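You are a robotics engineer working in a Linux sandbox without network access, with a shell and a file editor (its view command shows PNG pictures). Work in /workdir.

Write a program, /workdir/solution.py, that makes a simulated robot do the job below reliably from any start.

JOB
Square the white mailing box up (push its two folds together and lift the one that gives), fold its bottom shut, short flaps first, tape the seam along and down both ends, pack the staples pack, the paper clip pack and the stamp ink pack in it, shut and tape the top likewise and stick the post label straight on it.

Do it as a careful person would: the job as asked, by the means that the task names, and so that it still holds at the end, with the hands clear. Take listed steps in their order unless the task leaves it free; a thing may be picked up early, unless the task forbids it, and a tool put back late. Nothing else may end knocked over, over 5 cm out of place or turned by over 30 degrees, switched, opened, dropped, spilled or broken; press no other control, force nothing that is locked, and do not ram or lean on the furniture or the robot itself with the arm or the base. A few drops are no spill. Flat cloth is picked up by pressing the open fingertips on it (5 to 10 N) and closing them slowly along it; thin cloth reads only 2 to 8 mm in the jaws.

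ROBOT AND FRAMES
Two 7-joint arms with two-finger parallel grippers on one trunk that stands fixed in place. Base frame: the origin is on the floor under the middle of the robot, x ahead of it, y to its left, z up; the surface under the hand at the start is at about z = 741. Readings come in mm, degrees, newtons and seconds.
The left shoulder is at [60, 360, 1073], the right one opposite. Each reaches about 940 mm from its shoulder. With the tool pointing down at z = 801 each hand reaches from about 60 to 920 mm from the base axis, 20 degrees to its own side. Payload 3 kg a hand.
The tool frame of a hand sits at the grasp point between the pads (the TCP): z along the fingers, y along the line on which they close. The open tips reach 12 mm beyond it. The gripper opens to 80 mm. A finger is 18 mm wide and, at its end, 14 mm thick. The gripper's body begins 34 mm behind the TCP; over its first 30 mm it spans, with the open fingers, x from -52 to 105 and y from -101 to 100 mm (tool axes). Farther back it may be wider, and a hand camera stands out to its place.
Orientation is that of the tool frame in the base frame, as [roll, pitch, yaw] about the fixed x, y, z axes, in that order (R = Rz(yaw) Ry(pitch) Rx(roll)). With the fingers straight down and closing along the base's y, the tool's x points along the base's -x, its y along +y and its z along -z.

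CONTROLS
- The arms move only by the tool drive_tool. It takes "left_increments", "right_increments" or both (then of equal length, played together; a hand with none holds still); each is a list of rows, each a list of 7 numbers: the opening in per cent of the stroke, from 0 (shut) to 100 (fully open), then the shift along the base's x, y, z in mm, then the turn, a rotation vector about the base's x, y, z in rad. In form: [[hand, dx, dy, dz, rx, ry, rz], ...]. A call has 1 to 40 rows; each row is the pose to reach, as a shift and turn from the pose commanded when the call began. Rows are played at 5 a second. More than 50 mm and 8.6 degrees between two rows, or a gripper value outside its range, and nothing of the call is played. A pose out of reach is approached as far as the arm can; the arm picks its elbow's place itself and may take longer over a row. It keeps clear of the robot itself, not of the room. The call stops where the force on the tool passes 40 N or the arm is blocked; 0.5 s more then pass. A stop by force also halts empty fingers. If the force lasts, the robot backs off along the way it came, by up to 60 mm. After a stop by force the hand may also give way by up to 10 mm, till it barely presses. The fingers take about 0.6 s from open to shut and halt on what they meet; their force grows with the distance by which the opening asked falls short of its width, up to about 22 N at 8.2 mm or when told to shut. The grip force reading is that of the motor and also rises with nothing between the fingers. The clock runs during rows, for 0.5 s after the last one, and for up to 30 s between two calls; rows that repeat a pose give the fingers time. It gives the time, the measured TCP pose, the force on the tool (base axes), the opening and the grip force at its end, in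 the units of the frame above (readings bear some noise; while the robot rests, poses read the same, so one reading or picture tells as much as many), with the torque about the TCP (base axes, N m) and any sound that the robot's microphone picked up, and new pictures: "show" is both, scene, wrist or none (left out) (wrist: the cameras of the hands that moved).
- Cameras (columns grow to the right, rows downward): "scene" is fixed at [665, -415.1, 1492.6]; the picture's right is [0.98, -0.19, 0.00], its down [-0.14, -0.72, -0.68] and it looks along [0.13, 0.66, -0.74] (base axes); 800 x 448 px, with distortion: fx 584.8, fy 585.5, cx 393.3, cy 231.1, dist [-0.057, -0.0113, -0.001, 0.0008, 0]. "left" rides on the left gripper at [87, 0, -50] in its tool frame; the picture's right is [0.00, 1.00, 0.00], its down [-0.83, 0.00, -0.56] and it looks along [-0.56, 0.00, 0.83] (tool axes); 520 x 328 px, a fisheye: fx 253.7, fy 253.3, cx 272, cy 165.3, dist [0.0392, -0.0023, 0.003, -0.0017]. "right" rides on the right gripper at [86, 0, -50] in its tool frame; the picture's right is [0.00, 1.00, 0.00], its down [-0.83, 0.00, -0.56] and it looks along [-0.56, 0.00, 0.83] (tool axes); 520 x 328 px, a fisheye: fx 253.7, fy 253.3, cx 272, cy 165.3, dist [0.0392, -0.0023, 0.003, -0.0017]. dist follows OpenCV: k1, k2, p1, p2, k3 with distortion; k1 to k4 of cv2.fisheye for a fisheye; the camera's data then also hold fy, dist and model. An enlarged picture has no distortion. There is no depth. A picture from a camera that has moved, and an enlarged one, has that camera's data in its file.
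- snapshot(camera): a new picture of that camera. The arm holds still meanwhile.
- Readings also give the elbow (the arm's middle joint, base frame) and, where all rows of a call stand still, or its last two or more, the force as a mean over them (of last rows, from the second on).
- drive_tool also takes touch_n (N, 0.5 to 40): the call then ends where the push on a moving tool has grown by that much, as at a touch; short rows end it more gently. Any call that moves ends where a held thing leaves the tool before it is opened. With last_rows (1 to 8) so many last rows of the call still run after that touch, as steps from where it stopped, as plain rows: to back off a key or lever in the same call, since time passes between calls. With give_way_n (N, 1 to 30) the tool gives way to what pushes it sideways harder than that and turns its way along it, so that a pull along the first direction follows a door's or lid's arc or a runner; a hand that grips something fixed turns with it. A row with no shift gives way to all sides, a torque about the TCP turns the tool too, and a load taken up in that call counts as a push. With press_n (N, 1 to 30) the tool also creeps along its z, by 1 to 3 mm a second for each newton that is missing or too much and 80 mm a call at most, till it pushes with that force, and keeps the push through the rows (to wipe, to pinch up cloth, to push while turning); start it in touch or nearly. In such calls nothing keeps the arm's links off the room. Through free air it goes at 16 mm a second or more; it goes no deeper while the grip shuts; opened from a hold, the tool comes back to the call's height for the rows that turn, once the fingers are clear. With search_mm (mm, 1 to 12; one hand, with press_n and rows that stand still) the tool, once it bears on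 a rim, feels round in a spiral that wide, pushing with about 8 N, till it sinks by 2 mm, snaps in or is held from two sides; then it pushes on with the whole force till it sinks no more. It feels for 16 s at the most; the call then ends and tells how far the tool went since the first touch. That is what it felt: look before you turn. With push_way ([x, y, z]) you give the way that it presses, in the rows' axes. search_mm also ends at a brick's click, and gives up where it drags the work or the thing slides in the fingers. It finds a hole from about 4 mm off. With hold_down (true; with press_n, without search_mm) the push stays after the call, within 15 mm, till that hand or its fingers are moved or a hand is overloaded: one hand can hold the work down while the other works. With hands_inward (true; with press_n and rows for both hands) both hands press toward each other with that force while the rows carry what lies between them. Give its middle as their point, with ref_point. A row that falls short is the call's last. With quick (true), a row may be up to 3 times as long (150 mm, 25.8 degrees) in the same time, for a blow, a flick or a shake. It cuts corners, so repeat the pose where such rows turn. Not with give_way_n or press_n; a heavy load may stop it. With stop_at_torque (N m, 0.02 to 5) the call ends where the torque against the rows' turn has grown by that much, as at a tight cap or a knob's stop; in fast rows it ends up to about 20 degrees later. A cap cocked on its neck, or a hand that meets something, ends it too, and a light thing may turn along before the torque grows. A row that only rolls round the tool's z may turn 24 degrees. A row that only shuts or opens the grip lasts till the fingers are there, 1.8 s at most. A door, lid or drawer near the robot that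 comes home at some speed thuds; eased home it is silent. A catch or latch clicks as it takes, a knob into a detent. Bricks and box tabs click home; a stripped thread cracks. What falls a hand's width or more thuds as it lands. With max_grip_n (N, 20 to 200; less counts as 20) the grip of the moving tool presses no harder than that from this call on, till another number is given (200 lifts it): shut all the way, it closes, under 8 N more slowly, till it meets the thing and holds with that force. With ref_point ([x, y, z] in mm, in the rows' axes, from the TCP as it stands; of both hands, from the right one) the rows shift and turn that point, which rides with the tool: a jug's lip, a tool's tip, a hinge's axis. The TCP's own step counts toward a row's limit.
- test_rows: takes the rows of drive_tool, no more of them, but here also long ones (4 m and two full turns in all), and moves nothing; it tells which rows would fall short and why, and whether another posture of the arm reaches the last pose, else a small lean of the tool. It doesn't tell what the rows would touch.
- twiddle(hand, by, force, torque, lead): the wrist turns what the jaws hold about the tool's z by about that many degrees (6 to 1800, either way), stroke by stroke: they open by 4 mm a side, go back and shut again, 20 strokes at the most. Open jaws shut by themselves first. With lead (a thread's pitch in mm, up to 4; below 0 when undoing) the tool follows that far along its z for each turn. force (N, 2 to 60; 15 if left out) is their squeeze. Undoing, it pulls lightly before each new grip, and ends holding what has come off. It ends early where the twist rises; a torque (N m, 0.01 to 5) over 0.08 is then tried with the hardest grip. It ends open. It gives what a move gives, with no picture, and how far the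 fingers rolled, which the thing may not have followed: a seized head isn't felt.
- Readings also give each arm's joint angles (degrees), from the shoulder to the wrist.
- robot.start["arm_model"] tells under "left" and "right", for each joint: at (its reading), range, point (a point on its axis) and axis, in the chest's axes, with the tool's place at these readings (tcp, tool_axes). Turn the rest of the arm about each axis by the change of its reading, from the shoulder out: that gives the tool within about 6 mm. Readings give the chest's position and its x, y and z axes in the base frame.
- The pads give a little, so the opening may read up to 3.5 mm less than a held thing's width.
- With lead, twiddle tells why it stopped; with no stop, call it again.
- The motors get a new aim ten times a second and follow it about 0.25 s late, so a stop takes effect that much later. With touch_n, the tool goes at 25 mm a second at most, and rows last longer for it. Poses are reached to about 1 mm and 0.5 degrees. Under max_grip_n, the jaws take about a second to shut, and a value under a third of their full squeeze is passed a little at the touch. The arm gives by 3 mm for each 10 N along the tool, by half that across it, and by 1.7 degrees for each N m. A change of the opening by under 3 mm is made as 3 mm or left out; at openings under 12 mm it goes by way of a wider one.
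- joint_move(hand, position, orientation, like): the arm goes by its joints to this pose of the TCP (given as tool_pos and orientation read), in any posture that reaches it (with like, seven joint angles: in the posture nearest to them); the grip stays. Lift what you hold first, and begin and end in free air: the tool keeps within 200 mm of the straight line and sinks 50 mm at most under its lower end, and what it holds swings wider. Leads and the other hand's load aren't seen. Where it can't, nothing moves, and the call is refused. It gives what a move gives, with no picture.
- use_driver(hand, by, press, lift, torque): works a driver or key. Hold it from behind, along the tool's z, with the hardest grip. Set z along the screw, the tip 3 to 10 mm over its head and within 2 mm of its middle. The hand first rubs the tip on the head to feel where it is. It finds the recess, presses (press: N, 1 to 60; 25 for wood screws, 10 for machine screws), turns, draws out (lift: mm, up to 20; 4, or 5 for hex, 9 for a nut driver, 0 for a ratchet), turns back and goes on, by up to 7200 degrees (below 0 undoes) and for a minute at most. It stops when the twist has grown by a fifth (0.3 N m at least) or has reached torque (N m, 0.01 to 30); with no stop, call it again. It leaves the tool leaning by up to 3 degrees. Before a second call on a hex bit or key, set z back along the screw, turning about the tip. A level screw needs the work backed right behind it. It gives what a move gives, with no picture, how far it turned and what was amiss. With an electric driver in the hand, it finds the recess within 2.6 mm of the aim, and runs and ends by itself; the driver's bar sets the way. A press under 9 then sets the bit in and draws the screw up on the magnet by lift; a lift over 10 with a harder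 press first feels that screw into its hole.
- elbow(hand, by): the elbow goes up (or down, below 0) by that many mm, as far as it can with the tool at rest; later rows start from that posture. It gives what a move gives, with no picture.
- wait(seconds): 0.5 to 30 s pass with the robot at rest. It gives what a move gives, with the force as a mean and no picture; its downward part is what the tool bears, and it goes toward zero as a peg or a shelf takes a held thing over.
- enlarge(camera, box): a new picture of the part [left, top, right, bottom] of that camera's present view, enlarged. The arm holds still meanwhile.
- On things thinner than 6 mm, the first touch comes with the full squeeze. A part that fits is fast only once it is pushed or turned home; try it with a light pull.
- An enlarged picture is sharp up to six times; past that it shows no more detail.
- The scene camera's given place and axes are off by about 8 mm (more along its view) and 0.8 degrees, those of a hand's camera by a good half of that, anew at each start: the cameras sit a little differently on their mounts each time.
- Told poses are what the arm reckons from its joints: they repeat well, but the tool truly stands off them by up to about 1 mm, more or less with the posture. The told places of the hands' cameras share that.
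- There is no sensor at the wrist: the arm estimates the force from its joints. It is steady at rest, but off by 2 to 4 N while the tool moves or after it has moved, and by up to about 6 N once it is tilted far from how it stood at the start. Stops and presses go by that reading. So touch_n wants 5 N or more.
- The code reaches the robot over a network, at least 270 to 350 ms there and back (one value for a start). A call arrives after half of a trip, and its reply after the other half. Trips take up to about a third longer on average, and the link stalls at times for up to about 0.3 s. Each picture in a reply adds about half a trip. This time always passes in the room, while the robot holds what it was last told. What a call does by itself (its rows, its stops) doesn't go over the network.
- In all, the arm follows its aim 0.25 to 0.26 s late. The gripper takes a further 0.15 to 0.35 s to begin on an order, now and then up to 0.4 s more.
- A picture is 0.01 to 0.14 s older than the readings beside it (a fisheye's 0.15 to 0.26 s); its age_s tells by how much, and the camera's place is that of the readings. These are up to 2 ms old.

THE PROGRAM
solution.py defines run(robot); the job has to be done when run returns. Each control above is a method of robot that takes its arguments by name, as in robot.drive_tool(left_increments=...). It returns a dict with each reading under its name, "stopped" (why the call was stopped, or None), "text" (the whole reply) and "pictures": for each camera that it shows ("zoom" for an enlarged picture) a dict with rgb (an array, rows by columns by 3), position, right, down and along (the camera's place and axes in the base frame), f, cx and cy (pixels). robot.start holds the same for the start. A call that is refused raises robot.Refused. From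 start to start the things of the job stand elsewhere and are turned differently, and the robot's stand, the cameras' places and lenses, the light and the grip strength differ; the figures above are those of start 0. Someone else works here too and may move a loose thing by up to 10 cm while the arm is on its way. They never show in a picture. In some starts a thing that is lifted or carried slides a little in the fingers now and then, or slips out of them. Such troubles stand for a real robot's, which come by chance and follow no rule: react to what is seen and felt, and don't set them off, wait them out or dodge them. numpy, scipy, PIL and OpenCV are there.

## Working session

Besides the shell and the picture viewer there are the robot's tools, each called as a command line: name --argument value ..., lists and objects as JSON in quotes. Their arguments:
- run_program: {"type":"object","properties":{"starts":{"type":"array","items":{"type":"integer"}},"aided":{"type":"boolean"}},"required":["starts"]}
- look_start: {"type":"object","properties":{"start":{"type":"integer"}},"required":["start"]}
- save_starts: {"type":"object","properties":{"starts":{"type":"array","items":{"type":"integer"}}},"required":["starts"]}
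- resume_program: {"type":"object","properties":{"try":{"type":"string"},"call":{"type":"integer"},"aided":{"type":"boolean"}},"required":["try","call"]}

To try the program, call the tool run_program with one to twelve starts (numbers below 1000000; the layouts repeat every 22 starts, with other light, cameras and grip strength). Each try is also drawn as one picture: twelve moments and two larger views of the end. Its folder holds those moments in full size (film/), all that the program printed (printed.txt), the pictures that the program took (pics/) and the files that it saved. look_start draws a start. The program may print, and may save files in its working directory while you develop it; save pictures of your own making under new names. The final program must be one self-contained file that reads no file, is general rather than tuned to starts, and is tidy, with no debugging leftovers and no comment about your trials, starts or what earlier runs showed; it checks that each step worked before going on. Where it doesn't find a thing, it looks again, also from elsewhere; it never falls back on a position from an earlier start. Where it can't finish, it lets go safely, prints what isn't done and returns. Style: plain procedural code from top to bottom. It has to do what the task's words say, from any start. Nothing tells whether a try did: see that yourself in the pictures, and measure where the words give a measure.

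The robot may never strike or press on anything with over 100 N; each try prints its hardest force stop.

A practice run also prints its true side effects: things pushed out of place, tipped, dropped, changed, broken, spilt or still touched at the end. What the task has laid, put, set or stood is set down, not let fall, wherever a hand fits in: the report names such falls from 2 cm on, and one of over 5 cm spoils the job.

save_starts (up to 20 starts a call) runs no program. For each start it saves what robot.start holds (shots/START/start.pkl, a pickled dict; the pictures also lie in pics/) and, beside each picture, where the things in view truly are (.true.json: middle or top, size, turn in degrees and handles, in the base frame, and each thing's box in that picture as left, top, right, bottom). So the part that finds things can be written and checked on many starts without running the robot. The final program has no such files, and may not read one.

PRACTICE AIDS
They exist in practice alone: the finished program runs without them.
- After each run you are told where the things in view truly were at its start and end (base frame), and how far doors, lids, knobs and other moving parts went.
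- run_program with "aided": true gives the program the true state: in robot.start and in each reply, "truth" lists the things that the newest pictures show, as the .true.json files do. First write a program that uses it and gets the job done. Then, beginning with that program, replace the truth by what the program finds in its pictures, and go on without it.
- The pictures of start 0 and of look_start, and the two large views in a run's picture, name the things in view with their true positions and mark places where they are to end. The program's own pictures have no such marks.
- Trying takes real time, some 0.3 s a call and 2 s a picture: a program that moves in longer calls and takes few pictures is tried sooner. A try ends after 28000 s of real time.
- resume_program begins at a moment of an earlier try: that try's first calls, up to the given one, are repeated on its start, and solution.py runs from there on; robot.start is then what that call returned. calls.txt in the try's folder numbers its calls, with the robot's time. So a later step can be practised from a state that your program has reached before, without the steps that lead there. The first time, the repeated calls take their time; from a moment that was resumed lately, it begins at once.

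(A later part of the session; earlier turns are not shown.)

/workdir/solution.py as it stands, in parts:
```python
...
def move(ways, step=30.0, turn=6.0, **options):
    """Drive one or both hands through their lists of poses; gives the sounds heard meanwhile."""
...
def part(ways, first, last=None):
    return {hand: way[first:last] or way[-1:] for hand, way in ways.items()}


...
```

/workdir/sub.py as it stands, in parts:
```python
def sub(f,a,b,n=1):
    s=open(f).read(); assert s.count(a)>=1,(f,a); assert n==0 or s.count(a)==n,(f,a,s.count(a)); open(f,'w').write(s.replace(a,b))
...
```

resume_program --try "093_start155" --call 122

```text
start 155: the program ran to its end; ended at 255 s after 1 calls; force stops 1, the hardest at 40 N; side effects: ct box right is still touched; ct box back is still touched; ct box left is still touched; picture: runs/095_start155/film.png
truly, at the start (base frame, mm): white mailing box middle [711.0, -156.0, 734.0], turned -77.0 degrees; staples pack middle [808.0, 140.0, 757.0], turned -96.0 degrees; white mailing box inside top [667.0, -166.0, 810.0], turned -77.0 degrees; paper clip pack middle [896.0, 124.0, 755.0], turned -106.0 degrees; stamp ink pack middle [835.0, 38.0, 758.0], turned -12.0 degrees; post label middle [700.0, -484.0, 807.0], turned -121.0 degrees; white mailing box front bottom flap middle [624.0, -176.0, 734.0], turned to 0.0 degrees (shut 90.0, open 0.0); white mailing box back bottom flap middle [659.0, -322.0, 743.0], turned to 0.0 degrees (shut 90.0, open 0.0); white mailing box left bottom flap middle [620.0, -141.0, 740.0], turned to 0.0 degrees (shut 90.0, open 0.0); order board middle [845.0, 93.0, 736.0], turned -100.0 degrees; red tape gun middle [507.0, -531.0, 761.0], turned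 -101.0 degrees; white mailing box left wall middle [703.0, -122.0, 740.0], turned to 2.0 degrees (shut 90.0, open 0.0); white mailing box back wall middle [745.0, -302.0, 743.0], turned to 178.0 degrees (shut 90.0, open 0.0); label feeder middle [728.0, -500.0, 769.0], turned -121.0 degrees; white mailing box left top flap middle [785.0, -102.0, 740.0], turned to 0.0 degrees (shut 90.0, open 0.0)
truly, at the end (base frame, mm): white mailing box middle [614.0, -88.0, 734.0], turned -116.0 degrees; staples pack middle [808.0, 140.0, 757.0], turned -96.0 degrees; paper clip pack middle [896.0, 124.0, 755.0], turned -106.0 degrees; stamp ink pack middle [835.0, 38.0, 758.0], turned -12.0 degrees; post label middle [700.0, -484.0, 807.0], turned -121.0 degrees; white mailing box left wall middle [665.0, 15.0, 810.0], turned to 91.5 degrees (shut 90.0, open 0.0); white mailing box right wall middle [566.0, -186.0, 811.0], turned to 91.5 degrees (shut 90.0, open 0.0); white mailing box back wall middle [616.0, -84.0, 887.0], turned to 88.5 degrees (shut 90.0, open 0.0); white mailing box left bottom flap middle [588.0, 52.0, 810.0], turned to 0.3 degrees (shut 90.0, open 0.0); white mailing box left top flap middle [741.0, -23.0, 810.0], turned to 0.0 degrees (shut 90.0, open 0.0); white mailing box right bottom flap middle [490.0, -149.0, 810.0], turned to -0.2 degrees (shut 90.0, open 0.0); white mailing box right top flap middle [642.0, -224.0, 810.0], turned to -0.0 degrees (shut 90.0, open 0.0); white mailing box back bottom flap middle [536.0, -45.0, 887.0], turned to 0.6 degrees (shut 90.0, open 0.0); white mailing box back top flap middle [696.0, -123.0, 887.0], turned to 0.0 degrees (shut 90.0, open 0.0); white mailing box front bottom flap middle [535.0, -48.0,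 734.0], turned to 0.0 degrees (shut 90.0, open 0.0); white mailing box front top flap middle [694.0, -127.0, 734.0], turned to 0.0 degrees (shut 90.0, open 0.0)
truly, parts that move: white mailing box front bottom flap turns from 90 (shut) to 0 (open) degrees: 0 at the start, 0 to 0 on the way, 0 at the end; white mailing box back bottom flap turns from 90 (shut) to 0 (open) degrees: 0 at the start, 0 to 0.6 on the way, 0.6 at the end; white mailing box left bottom flap turns from 90 (shut) to 0 (open) degrees: 0 at the start, 0 to 0.3 on the way, 0.3 at the end; white mailing box left wall turns from 90 (shut) to 0 (open) degrees: 2 at the start, 2 to 91.5 on the way, 91.5 at the end; white mailing box back wall turns from 90 (shut) to 0 (open) degrees: 178 at the start, 88.5 to 178 on the way, 88.5 at the end; white mailing box left top flap turns from 90 (shut) to 0 (open) degrees: 0 at the start, 0 to 0 on the way, 0 at the end; white mailing box right wall turns from 90 (shut) to 0 (open) degrees: 71.8 at the start, 71.8 to 91.5 on the way, 91.5 at the end; white mailing box right bottom flap turns from 90 (shut) to 0 (open) degrees: -0.2 at the start, -0.2 to -0.2 on the way, -0.2 at the end
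start [([124.5, 15.1], [2.0, 1.0, 0.0]), ([-123.8, 159.3], [-1.0, -2.0, 1.0])] 41.2 None stopped in row 10 (right hand): the force on the tool passed its limit
(90, 0, -7.5, 27, -14) [([139.0, 15.6], [-0.0, 2.0, -1.0]), ([-94.9, 160.4], [-4.0, -4.0, 21.0])] 43.2 None None
```

```bash
cd /workdir && grep -n "nearly_upright" -B25 -A30 p/7job.py
```

```text
241-    if S["form"]["shear"] > 15:
242-        return
243-    for attempt in range(2):
244-        look_at("tape gun", ["right"])
245-        if hand_clearance(opening_ways()["right"], 50, [S["at"]["box"]], S["solids"]["tape gun"])[0] > 2:
246-            break
247-        slide_flat_box()
248-    ways = approach("box", opening_ways(), 50)
249-    move({hand: [shifted(ways[hand][1], 18 * Z)] for hand in HANDS}, step=5, touch_n=10)
250-    felt = [touch_down(hand, 36)[2, 3] - 12 - S["at"]["table"][2, 3] for hand in HANDS]
251-    log("felt", felt)  # DEV
252-    check(max(felt) < 4, "a finger did not come down to the table")
253-    ways = {hand: [shifted(T, up * Z) for T in ways[hand]] for hand, up in zip(HANDS, felt)}
254-    move(part(ways, 1, 11), step=5)
255-    move(part(ways, 11), step=12)
256-    expect(shear=27)
257-    check(S["form"]["shear"] > 15, "the fold did not stay up")
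258-
259-
260-def square_box():
261-    if S["form"]["shear"] > 80:
262-        return
263-    ways = approach("box", squaring_ways(S["form"]["shear"]), {"left": 50, "right": 40})
264-    move(part(ways, 1, 2), step=20)
265-    raising = {"left": ways["left"][2:-2], "right": ways["right"][2:-10]}
266:    nearly_upright = max(1, len(raising["left"]) - 3)
267:    move(part(raising, 0, nearly_upright), step=6)
268:    move(part(raising, nearly_upright), step=3)
269-    st("square")  # DEV
270-    go("left", *ways["left"][-2:])
271-    go("right", *ways["right"][-10:-5], step=6)
272-    st("over")  # DEV
273-    wait(3 if S["form"]["shear"] < 60 else 20)
274-    go("right", *ways["right"][-5:], step=6)
275-    expect(shear=90)
276-    check(S["form"]["shear"] > 80, "the box does not stay square")
277-
278-
279-def roll(half, before, after, first, base, goal, turn=90):
280-    """Tip the box away from the robot between both hands, carrying the clamp's foot to the goal."""
281-    approach("box", rolling_ways(half, before, after, first, inv(base(S["at"]["box"])) @ goal, turn), 60, base)
282-    F = base(S["at"]["box"])
283-    ways = placed(F, rolling_ways(half, before, after, first, inv(F) @ goal, turn))
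284-    move(part(ways, 1, 2), step=20)
285-    move(part(ways, 2, 3), step=5)
286-    move(part(ways, 3, -2), step=15)
287-    move(part(ways, -2, -1), step=5)
288-    move(part(ways, -1))
289-
290-
291-def bring_box_back():
292-    """If the box has got out of its place, slide or carry it there again."""
293-    home, stance, shear = S["homes"]["box"], S["form"]["stance"], S["form"]["shear"]
294-    turn = 90 * (abs(unit(home[:2, 3]) @ home[:2, 0]) < 0.8)
295-    if close(facing(home, turn), facing(S["at"]["box"], turn), 20, 5):
296-        return
297-    S["homes"]["box"] = S["at"]["box"]
298-    if holds("right", "tape gun"):
```

```bash
cd /workdir && cat b.py sub.py un.py && ls && wc -l p/*.py && cat exp/sq.py | tail -40
```

```text
# usage: b.py [final|see] [last=N] [run_start step]
import sys,glob,re,pickle,base64,zlib,py_compile,os
open('/workdir/solution.py','w').write('def run(robot): print("BUILD FAILED")\n'); a=sys.argv[1:]; mode=a.pop(0); last=99
if a and a[0].startswith('last='): last=int(a.pop(0)[5:])
s="".join(open(f).read() for f in sorted(glob.glob('/workdir/p/[0-9]*.py')))
if mode=='final': s="".join(l for l in s.splitlines(True) if not l.rstrip().endswith('# DEV'))
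else:
    res=None
    if a:
        k=a[0].split('_'); d=glob.glob('/workdir/runs/%03d_start%s'%(int(k[0]),k[1] if k[1:] else '*'))[0]; raw=open(d+'/state%s.pkl'%a[1],'rb').read(); res=base64.b64encode(zlib.compress(raw))
        print("resume",os.path.basename(d),"call",pickle.loads(raw)[1]["calls"])
    dev=open('/workdir/p/dev.py').read()+"RESUME=%r\nLAST=%d\n"%(res,last)
    k=s.index("STEPS = ["); s=s[:k]+dev+"\n\n"+s[k:]
open('/workdir/solution.py','w').write(s); py_compile.compile('/workdir/solution.py',doraise=True)
def sub(f,a,b,n=1):
    s=open(f).read(); assert s.count(a)>=1,(f,a); assert n==0 or s.count(a)==n,(f,a,s.count(a)); open(f,'w').write(s.replace(a,b))
def fn(f,name,new):
    """replace a whole top-level function"""
    import re
    s=open(f).read(); m=re.search(r'^def %s\(.*?(?=\n\n\n|\n*\Z)'%name,s,re.S|re.M); assert m,name
    open(f,'w').write(s[:m.start()]+new.strip('\n')+s[m.end():] if new else s[:m.start()]+s[m.end()+3:])
import ast,re,sys
src=open('solution.py').read()
t=ast.parse(src)
top=[n.name for n in t.body if isinstance(n,(ast.FunctionDef,ast.ClassDef))]
for n in t.body:
    if isinstance(n,ast.Assign):
        for x in n.targets:
            for y in ast.walk(x):
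                if isinstance(y,ast.Name): top.append(y.id)
    if isinstance(n,(ast.Import,ast.ImportFrom)):
        for a in n.names: top.append(a.asname or a.name)
for n in top:
    if len(re.findall(r'\b'+n+r'\b',src))<2: print('unused top',n)
for f in t.body:
    if isinstance(f,ast.FunctionDef):
        st={y.id for y in ast.walk(f) if isinstance(y,ast.Name) and isinstance(y.ctx,ast.Store)}
        ld={y.id for y in ast.walk(f) if isinstance(y,ast.Name) and isinstance(y.ctx,ast.Load)}
        args={a.arg for a in f.args.args}
        u=(st|args)-ld-{'_'}
        if u: print(f.name,u)
print(max(len(l) for l in src.splitlines()))
__pycache__
b.py
cal.py
cb.py
dry.py
ends.py
ev.py
evp.py
exp
fg.py
final_078.py
final_084.py
ft.py
g63_11.pkl
gf.py
gl.py
gn.py
hh.py
ikfit.py
k1.py
k2.py
k3.py
k4.py
k5.py
lab.py
leaf.pkl
mk.sh
mksq.sh
mounts.pkl
mv.py
o2.py
off.py
p
p_065
p_073
p_074
p_075
p_078
p_082
p_083
p_truth
pics
pr.sh
proof.py
rooms.pkl
rp.py
runs
shots
solution.py
src
stands.py
start0
sub.py
t.py
t1.py
t2.py
tables.pkl
tables2.pkl
tile.py
tl.py
ts.py
ts2.py
un.py
v
x.py
   224 p/1base.py
   197 p/2kin.py
   184 p/3ways.py
    89 p/4shape.py
   209 p/5look.py
   244 p/6find.py
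   805 p/7job.py
   121 p/dev.py
    34 p/devtruth.py
  2107 total

def run(robot):
    begin(robot)
    def near(push, lean, up=1):
        return finger("left", (0, HALF_L - push + 18 * cos(lean), up), lean, TIP, (0, 1))
    F = level(measured("left") @ inv(near(-1, 27)))
    S["grip"] = {"left": 50, "right": 40}
    def show(w):
        r = S["last"]
        print(w, [(at(inv(F), r[h + "_tool_pos"])[1:].round(1).tolist(), (F[:3, :3].T @ r[h + "_wrist_force"]).round().tolist()) for h in HANDS], width("right"), r.get("heard"), str(r["stopped"])[:70])
    show("start")
    for group in GROUPS:
        with suppress(Trouble):
            move({"left": [F @ near(k[4], k[3]) for k in group], "right": [F @ corner(*k[:3]) for k in group]}, step=3, **OPT)
        show(group[-1])
        if S["last"]["stopped"]: print(S["last"]["text"][:330])
```

```bash
cd /workdir && python3 - <<'E'
from sub import *
sub('p/7job.py',"""    move(part(raising, nearly_upright), step=3)
""","""    try:
        move(part(raising, nearly_upright), step=3)
    except Trouble:  # the fold may jerk at the jaws as it comes upright
        move(part(raising, -2), step=3)
""")
E
python3 b.py final && python3 un.py && wc -l solution.py && sed -n 1,230p solution.py
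```

```text
unused top run
note {'hold'}
pieces {'row'}
park {'z'}
pack_hold {'end', 'breadth', 'z'}
stowing_way {'lean', 'breadth'}
middle_of {'half'}
outline {'T'}
marked {'half'}
fit {'b'}
likely_places {'i'}
settle {'colour'}
still_there {'form'}
seen_hold {'colour'}
approach {'attempt'}
survey {'attempt'}
best_place {'finer'}
lift_fold {'attempt'}
find_pack {'attempt', 'breadth'}
146
1912 solution.py
"""Square up a mailing box, tape its bottom, pack it, tape its top and label it.

From top to bottom: poses and moves, the arms' postures and routes, the hands' ways for each step, the things' shapes,
finding things in pictures, and the steps of the job. Lengths are in mm, angles in degrees, poses 4 x 4 matrices.
"""
from contextlib import suppress
from itertools import product

import numpy as np
import cv2
from scipy.spatial.transform import Rotation
from scipy.spatial.distance import cdist

HANDS = ("left", "right")
SIDE = {"left": 1, "right": -1}
X, Y, Z = np.eye(3)
TABLE_HEIGHT = 741                                # about; it is felt before the work begins
TIP = (9, 0, 12)                                  # the fingertips' edge on the camera's side
HALF_L, HALF_W, HALF_H, FLAP = 110, 75.5, 50.5, 75    # the box: inside length and width, long flaps' hinges, flaps
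LABEL_SIDE = 42                                   # from the seam to the label's middle
STANDING, UPRIGHT = 176.5, 102.5                  # the height of the rim: the box on its open flaps, on its shut bottom
PACKS = {"staples pack": (75, 45, 35), "paper clip pack": (48, 65, 30), "stamp ink pack": (70, 36, 36)}
STOWAGE = {                                       # in the box: the gripped end's place and foot, from it to the jaws, the hand's lean
    "staples pack": (16, 3, -9.5, 20), "paper clip pack": (21.5, 3, 11, 26), "stamp ink pack": (25, 38, -17, 20)}
COLOURS = {                                       # against white card, in logs: brightness, red to green, green to blue
    "card": ((-1.1, 1), (-.06, .05), (-.08, .08)), "paper": ((-.45, 1), (-.07, .05), (-.1, .08)),
    "dark": ((-4, -.65), (-.15, .05), (-.22, .05)), "wood": ((-1, .3), (0, .25), (.09, .32)),
    "board": ((-1.3, .2), (.095, .25), (.1, .35)), "tape": ((-2, .3), (.18, .5), (.2, 1.1)),
    "red": ((-3, .3), (.4, 3), (-.3, .28)), "yellow": ((-2, .3), (-.05, .26), (.45, 3)), "blue": ((-3, .3), (-3, -.1), (-3, -.2))}
ENOUGH = 0.42                                     # the share of its edges by which a thing is known
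S = {}                                            # all that is known of the robot and the room


class Trouble(Exception):
    """A step that cannot be done."""


def check(good, complaint):
    if not good:
        raise Trouble(complaint)


def sin(deg):
    return np.sin(np.radians(deg))


def cos(deg):
    return np.cos(np.radians(deg))


def heading(v):
    return np.degrees(np.arctan2(v[1], v[0]))


def unit(v):
    v = np.asarray(v, float)
    return v / np.linalg.norm(v)


def rot(axis, deg):
    return Rotation.from_rotvec(unit(axis) * np.radians(deg)).as_matrix()


def rotvec(R):
    return Rotation.from_matrix(R).as_rotvec()


def frame(p=(0, 0, 0), R=np.eye(3)):
    T = np.eye(4)
    T[:3, :3], T[:3, 3] = R, p
    return T


def inv(T):
    return frame(-T[:3, :3].T @ T[:3, 3], T[:3, :3].T)


def at(T, p):
    return np.asarray(p, float) @ T[:3, :3].T + T[:3, 3]


def at_each(frames, points):
    return np.asarray(points, float) @ frames[:, :3, :3].transpose(0, 2, 1) + frames[:, None, :3, 3]


def tool(p, z, x):
    """A tool pose: fingers along z, the camera's side as near to x as can be."""
    z = unit(z)
    y = unit(np.cross(z, x))
    return frame(p, np.column_stack([np.cross(y, z), y, z]))


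def shifted(T, d):
    return frame(T[:3, 3] + d, T[:3, :3])


def turned(T, axis, deg, about):
    R = rot(axis, deg)
    return frame(about + R @ (T[:3, 3] - about), R @ T[:3, :3])


def level(F):
    return frame(F[:3, 3], rot(Z, heading(F[:3, 0])))


def facing(F, turn=0):
    """The frame turned by that much about the vertical, and by half a turn more if x would point at the robot."""
    F = F @ frame(R=rot(Z, turn))
    return F @ frame(R=rot(Z, 180 * (F[:2, 0] @ F[:2, 3] < 0)))


def measured(hand):
    r = S["last"]
    return frame(r[hand + "_tool_pos"], Rotation.from_euler("xyz", r[hand + "_orientation"], degrees=True).as_matrix())


def width(hand):
    return S["last"][hand + "_gripper_width"]


def holds(hand, name):
    return S["held"].get(hand, [None])[0] == name


def note(reply):
    """Take note of the robot's readings, and feel whether the jaws still hold their loads."""
    S["last"].update(reply)
    if reply["stopped"]:
        S["aim"] = {hand: measured(hand) for hand in HANDS}
    for hand, (name, hold) in list(S["held"].items()):
        if name != "label" and (width(hand) < max(S["grip"][hand] + 0.8, 15) or "left the tool" in reply["text"]):
            leave(hand)
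            raise Trouble("the %s has slipped out of the jaws" % name)
    return reply


def begin(robot):
    S.update(robot=robot, last=dict(robot.start), model=robot.start.get("arm_model"), chest=robot.start["chest position"])
    S.update(at={}, solids={}, held={}, homes={}, size=dict(PACKS))
    S["aim"] = {h: measured(h) for h in HANDS}
    S["grip"] = {h: width(h) for h in HANDS}


def between(A, B, t):
    w = rotvec(B[:3, :3] @ A[:3, :3].T)
    return frame(A[:3, 3] + t * (B[:3, 3] - A[:3, 3]), Rotation.from_rotvec(t * w).as_matrix() @ A[:3, :3])


def gap(A, B):
    return np.linalg.norm(A[:3, 3] - B[:3, 3]), np.degrees(np.linalg.norm(rotvec(B[:3, :3] @ A[:3, :3].T)))


def close(A, B, mm, degrees):
    return np.all(np.less(gap(A, B), (mm, degrees)))


def pieces(ways, step, turn):
    """Cut ways that are played together into rows of at most that step and turn."""
    legs = max(len(w) for w in ways)
    ways = [w + w[-1:] * (legs - len(w)) for w in ways]
    rows = [[] for w in ways]
    for i in range(legs - 1):
        n = max(1, int(np.ceil(np.max([np.divide(gap(w[i], w[i + 1]), (step, turn)) for w in ways]) - 1e-6)))
        for w, row in zip(ways, rows):
            row += [between(w[i], w[i + 1], (k + 1) / n) for k in range(n)]
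    return rows


def move(ways, step=30.0, turn=6.0, **options):
    """Drive one or both hands through their lists of poses; gives the sounds heard meanwhile."""
    poses = dict(zip(ways, pieces([[S["aim"][hand]] + list(w) for hand, w in ways.items()], step, turn)))
    heard = ""
    for first in range(0, max(map(len, poses.values())), 40):
        rows = {}
        for hand in ways:
            A, part = S["aim"][hand], poses[hand][first:first + 40]
            rows[hand + "_increments"] = [np.r_[np.clip(S["grip"][hand] / 0.8, 0, 100), T[:3, 3] - A[:3, 3],
                                                rotvec(T[:3, :3] @ A[:3, :3].T)].tolist() for T in part]
        reply = S["robot"].drive_tool(**rows, **options)
        S["aim"].update({hand: poses[hand][first:first + 40][-1] for hand in ways})
        heard += str(note(reply).get("heard", ""))
        if "out of reach" in reply["text"] or "would meet" in reply["text"]:
            S["aim"].update({hand: measured(hand) for hand in ways})
            raise Trouble("a hand fell short of its way")
        if reply["stopped"]:
            check("touch_n" in options, reply["stopped"])
            break
    return heard


def go(hand, *poses, **options):
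    return move({hand: poses}, **options)


def part(ways, first, last=None):
    return {hand: way[first:last] or way[-1:] for hand, way in ways.items()}


def placed(F, ways):
    return {hand: [F @ T for T in way] for hand, way in ways.items()}


def grip(hand, mm):
    if abs(S["grip"][hand] - mm) > 1:
        S["grip"][hand] = mm
        go(hand, S["aim"][hand])
    return width(hand)


def wait(seconds):
    note(S["robot"].wait(seconds=seconds))


def ease(hand, *poses):
    """Go gently up to a loose thing, which may have been moved meanwhile."""
    go(hand, *poses, step=5, touch_n=12)
    check(not S["last"]["stopped"], "the %s hand met something on its way" % hand)


def touch_down(hand, depth):
    """Lower the hand till it touches; gives its pose there."""
    go(hand, shifted(S["aim"][hand], -depth * Z), step=2, touch_n=6)
    check(S["last"]["stopped"], "the %s hand felt nothing under it" % hand)
    return measured(hand)


def chain(hand, Q):
    """Tool poses, joint points and joint axes for rows of joint angles (degrees)."""
    m = S["model"][hand]
    Q = np.radians(np.atleast_2d(Q) - m["at"])
```

```bash
cd /workdir && cp solution.py final_096.py && rm -rf p_096 && cp -r p p_096 && grep -n "DEV\|log(\|truth\|open(" solution.py | head
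```

```text
714:    r, g, b = cv2.split(np.log(cv2.GaussianBlur(np.asarray(pic["rgb"], np.float32), (0, 0), 0.7) + 12))
```

run_program --starts '[158,159,160,161,162,163,164,165,166,167,168,169]'

```text
start 158: the program ran to its end; ended at 1858 s after 872 calls; force stops 0; side effects: none; picture: runs/096_start158/film.png
truly, at the start (base frame, mm): white mailing box middle [742.0, 20.0, 733.0], turned -90.0 degrees; staples pack middle [799.0, 300.0, 756.0], turned -86.0 degrees; white mailing box inside top [698.0, 21.0, 809.0], turned -90.0 degrees; paper clip pack middle [889.0, 299.0, 754.0], turned -96.0 degrees; stamp ink pack middle [844.0, 204.0, 757.0], turned -2.0 degrees; post label middle [826.0, -346.0, 806.0], turned -90.0 degrees; white mailing box right bottom flap middle [656.0, -164.0, 735.0], turned to -0.0 degrees (shut 90.0, open 0.0); white mailing box back bottom flap middle [652.0, -129.0, 742.0], turned to 0.0 degrees (shut 90.0, open 0.0); white mailing box right wall middle [741.0, -165.0, 735.0], turned to 2.0 degrees (shut 90.0, open 0.0); white mailing box back wall middle [741.0, -130.0, 742.0], turned to 178.0 degrees (shut 90.0, open 0.0); red tape gun middle [664.0, -434.0, 760.0], turned -90.0 degrees; white mailing box left bottom flap middle [657.0, 56.0, 739.0], turned to 0.0 degrees (shut 90.0, open 0.0); white mailing box right top flap middle [826.0, -166.0, 735.0], turned to -0.0 degrees (shut 90.0, open 0.0); white mailing box front bottom flap middle [653.0, 21.0, 733.0], turned to 0.0 degrees (shut 90.0, open 0.0); white mailing box back top flap middle [830.0, -131.0, 742.0], turned to 0.0 degrees (shut 90.0, open 0.0); label feeder middle [859.0, -346.0, 768.0], turned -90.0 degrees
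truly, at the end (base frame, mm): white mailing box middle [652.0, -107.0, 783.0], turned 168.0 degrees; post label middle [667.0, 11.0, 836.0], turned -102.0 degrees; red tape gun middle [663.0, -432.0, 760.0], turned -91.0 degrees; white mailing box right top flap middle [593.0, -15.0, 827.0], turned to 94.3 degrees (shut 90.0, open 0.0); white mailing box front top flap middle [660.0, -70.0, 834.0], turned to 90.1 degrees (shut 90.0, open 0.0); white mailing box back top flap middle [669.0, 7.0, 834.0], turned to 90.4 degrees (shut 90.0, open 0.0); white mailing box back wall middle [677.0, 45.0, 783.0], turned to 92.5 degrees (shut 90.0, open 0.0); white mailing box right wall middle [555.0, -8.0, 783.0], turned to 87.5 degrees (shut 90.0, open 0.0)
truly, parts that move: white mailing box right bottom flap turns from 90 (shut) to 0 (open) degrees: -0 at the start, -0.1 to 152.2 on the way, 89.7 at the end; white mailing box back bottom flap turns from 90 (shut) to 0 (open) degrees: 0 at the start, 0 to 90.4 on the way, 90 at the end; white mailing box right wall turns from 90 (shut) to 0 (open) degrees: 2 at the start, 2 to 135 on the way, 87.5 at the end; white mailing box back wall turns from 90 (shut) to 0 (open) degrees: 178 at the start, 45 to 178 on the way, 92.5 at the end; white mailing box left bottom flap turns from 90 (shut) to 0 (open) degrees: 0 at the start, 0 to 151 on the way, 89.7 at the end; white mailing box right top flap turns from 90 (shut) to 0 (open) degrees: -0 at the start, -0 to 155.5 on the way, 94.3 at the end; white mailing box front bottom flap turns from 90 (shut) to 0 (open) degrees: 0 at the start, 0 to 90.4 on the way, 90 at the end; white mailing box back top flap turns from 90 (shut) to 0 (open) degrees: 0 at the start, -106.3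 to 90.4 on the way, 90.4 at the end
Could not tape the bottom: the tape gun has slipped out of the jaws.
Could not stick the label on: a hand fell short of its way.
Could not stick the label on: a hand fell short of its way.
Could not stick the label on: a hand fell short of its way.
Could not stick the label on: a hand fell short of its way.
Could not stick the label on: a hand fell short of its way.
Not done: stick the label on; press the label down

start 159: the program ran to its end; ended at 1437 s after 686 calls; force stops 0; side effects: none; picture: runs/096_start159/film.png
truly, at the start (base frame, mm): white mailing box middle [711.0, 17.0, 751.0], turned -112.0 degrees; staples pack middle [778.0, 336.0, 775.0], turned -88.0 degrees; white mailing box inside top [669.0, 33.0, 828.0], turned -112.0 degrees; paper clip pack middle [868.0, 332.0, 772.0], turned -98.0 degrees; stamp ink pack middle [819.0, 239.0, 775.0], turned -4.0 degrees; post label middle [825.0, -387.0, 824.0], turned -71.0 degrees; white mailing box right bottom flap middle [563.0, -124.0, 754.0], turned to -0.0 degrees (shut 90.0, open 0.0); white mailing box back bottom flap middle [573.0, -90.0, 760.0], turned to 0.0 degrees (shut 90.0, open 0.0); white mailing box right wall middle [642.0, -155.0, 754.0], turned to 2.0 degrees (shut 90.0, open 0.0); white mailing box back wall middle [655.0, -123.0, 760.0], turned to 178.0 degrees (shut 90.0, open 0.0); white mailing box right top flap middle [721.0, -187.0, 754.0], turned to -0.0 degrees (shut 90.0, open 0.0); white mailing box back top flap middle [738.0, -155.0, 760.0], turned to 0.0 degrees (shut 90.0, open 0.0); order board middle [822.0, 294.0, 753.0], turned -92.0 degrees; red tape gun middle [668.0, -440.0, 778.0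], turned -103.0 degrees; white mailing box left bottom flap middle [645.0, 81.0, 758.0], turned to 0.0 degrees (shut 90.0, open 0.0); white mailing box front bottom flap middle [628.0, 49.0, 751.0], turned to 0.0 degrees (shut 90.0, open 0.0)
truly, at the end (base frame, mm): white mailing box middle [664.0, -75.0, 802.0], turned 172.0 degrees; post label middle [676.0, 43.0, 854.0], turned -98.0 degrees; red tape gun middle [668.0, -437.0, 778.0], turned -102.0 degrees; white mailing box right top flap middle [599.0, 14.0, 847.0], turned to 92.0 degrees (shut 90.0, open 0.0); white mailing box front top flap middle [669.0, -37.0, 852.0], turned to 90.3 degrees (shut 90.0, open 0.0); white mailing box back top flap middle [674.0, 40.0, 852.0], turned to 90.3 degrees (shut 90.0, open 0.0); white mailing box back wall middle [680.0, 78.0, 802.0], turned to 92.5 degrees (shut 90.0, open 0.0); white mailing box right wall middle [561.0, 18.0, 802.0], turned to 87.5 degrees (shut 90.0, open 0.0)
truly, parts that move: white mailing box right bottom flap turns from 90 (shut) to 0 (open) degrees: -0 at the start, -0.1 to 153.9 on the way, 90.3 at the end; white mailing box back bottom flap turns from 90 (shut) to 0 (open) degrees: 0 at the start, 0 to 90.4 on the way, 90.2 at the end; white mailing box right wall turns from 90 (shut) to 0 (open) degrees: 2 at the start, 2 to 135 on the way, 87.5 at the end; white mailing box back wall turns from 90 (shut) to 0 (open) degrees: 178 at the start, 45 to 178 on the way, 92.5 at the end; white mailing box right top flap turns from 90 (shut) to 0 (open) degrees: -0 at the start, -0 to 151.9 on the way, 92 at the end; white mailing box back top flap turns from 90 (shut) to 0 (open) degrees: 0 at the start, -107.1 to 90.4 on the way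, 90.3 at the end; white mailing box left bottom flap turns from 90 (shut) to 0 (open) degrees: 0 at the start, 0 to 153.7 on the way, 90.2 at the end; white mailing box front bottom flap turns from 90 (shut) to 0 (open) degrees: 0 at the start, 0 to 90.4 on the way, 90 at the end

start 160: the program ran to its end; ended at 1599 s after 760 calls; force stops 0; side effects: none; picture: runs/096_start160/film.png
truly, at the start (base frame, mm): staples pack middle [782.0, 246.0, 762.0], turned -89.0 degrees; white mailing box inside top [679.0, -63.0, 815.0], turned -112.0 degrees; paper clip pack middle [872.0, 242.0, 759.0], turned -99.0 degrees; stamp ink pack middle [822.0, 149.0, 762.0], turned -5.0 degrees; post label middle [811.0, -361.0, 811.0], turned -94.0 degrees; white mailing box back bottom flap middle [582.0, -184.0, 747.0], turned to 0.0 degrees (shut 90.0, open 0.0); white mailing box back wall middle [664.0, -218.0, 747.0], turned to 178.0 degrees (shut 90.0, open 0.0); white mailing box right bottom flap middle [572.0, -218.0, 740.0], turned to -0.0 degrees (shut 90.0, open 0.0); white mailing box back top flap middle [746.0, -252.0, 747.0], turned to 0.0 degrees (shut 90.0, open 0.0); white mailing box front bottom flap middle [639.0, -46.0, 739.0], turned to 0.0 degrees (shut 90.0, open 0.0); white mailing box left bottom flap middle [656.0, -15.0, 745.0], turned to 0.0 degrees (shut 90.0, open 0.0); red tape gun middle [589.0, -454.0, 765.0], turned -92.0 degrees; white mailing box left wall middle [734.0, -47.0, 745.0], turned to 2.0 degrees (shut 90.0, open 0.0); white mailing box front top flap middle [803.0, -113.0, 739.0], turned to 0.0 degrees (shut 90.0, open 0.0); label feeder middle [844.0, -363.0, 774.0], turned -94.0 degrees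; white mailing box left top flap middle [813.0, -79.0, 745.0], turned to 0.0 degrees (shut 90.0, open 0.0)
truly, at the end (base frame, mm): white mailing box middle [645.0, -108.0, 789.0], turned 168.0 degrees; post label middle [673.0, 7.0, 841.0], turned -103.0 degrees; red tape gun middle [590.0, -451.0, 765.0], turned -89.0 degrees; white mailing box right top flap middle [586.0, -15.0, 833.0], turned to 93.1 degrees (shut 90.0, open 0.0); white mailing box front top flap middle [653.0, -70.0, 839.0], turned to 90.3 degrees (shut 90.0, open 0.0); white mailing box back top flap middle [663.0, 6.0, 839.0], turned to 90.4 degrees (shut 90.0, open 0.0); white mailing box back wall middle [671.0, 44.0, 789.0], turned to 92.5 degrees (shut 90.0, open 0.0); white mailing box right wall middle [548.0, -9.0, 789.0], turned to 87.5 degrees (shut 90.0, open 0.0)
truly, parts that move: white mailing box back bottom flap turns from 90 (shut) to 0 (open) degrees: 0 at the start, 0 to 90.4 on the way, 90 at the end; white mailing box back wall turns from 90 (shut) to 0 (open) degrees: 178 at the start, 45 to 178 on the way, 92.5 at the end; white mailing box right bottom flap turns from 90 (shut) to 0 (open) degrees: -0 at the start, -0.1 to 154.6 on the way, 89.8 at the end; white mailing box back top flap turns from 90 (shut) to 0 (open) degrees: 0 at the start, -105.7 to 90.4 on the way, 90.4 at the end; white mailing box front bottom flap turns from 90 (shut) to 0 (open) degrees: 0 at the start, 0 to 90.4 on the way, 90 at the end; white mailing box left bottom flap turns from 90 (shut) to 0 (open) degrees: 0 at the start, 0 to 152.6 on the way, 89.8 at the end; white mailing box left wall turns from 90 (shut) to 0 (open) degrees: 2 at the start, 2 to 135 on the way, 87.5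 at the end; white mailing box front top flap turns from 90 (shut) to 0 (open) degrees: 0 at the start, -112.7 to 90.4 on the way, 90.3 at the end
Could not pack the staples pack: the staples pack has slipped out of the jaws.
Could not tape the top: the tape gun has slipped out of the jaws.

start 161: the program ran to its end; ended at 1490 s after 715 calls; force stops 0; side effects: none; picture: runs/096_start161/film.png
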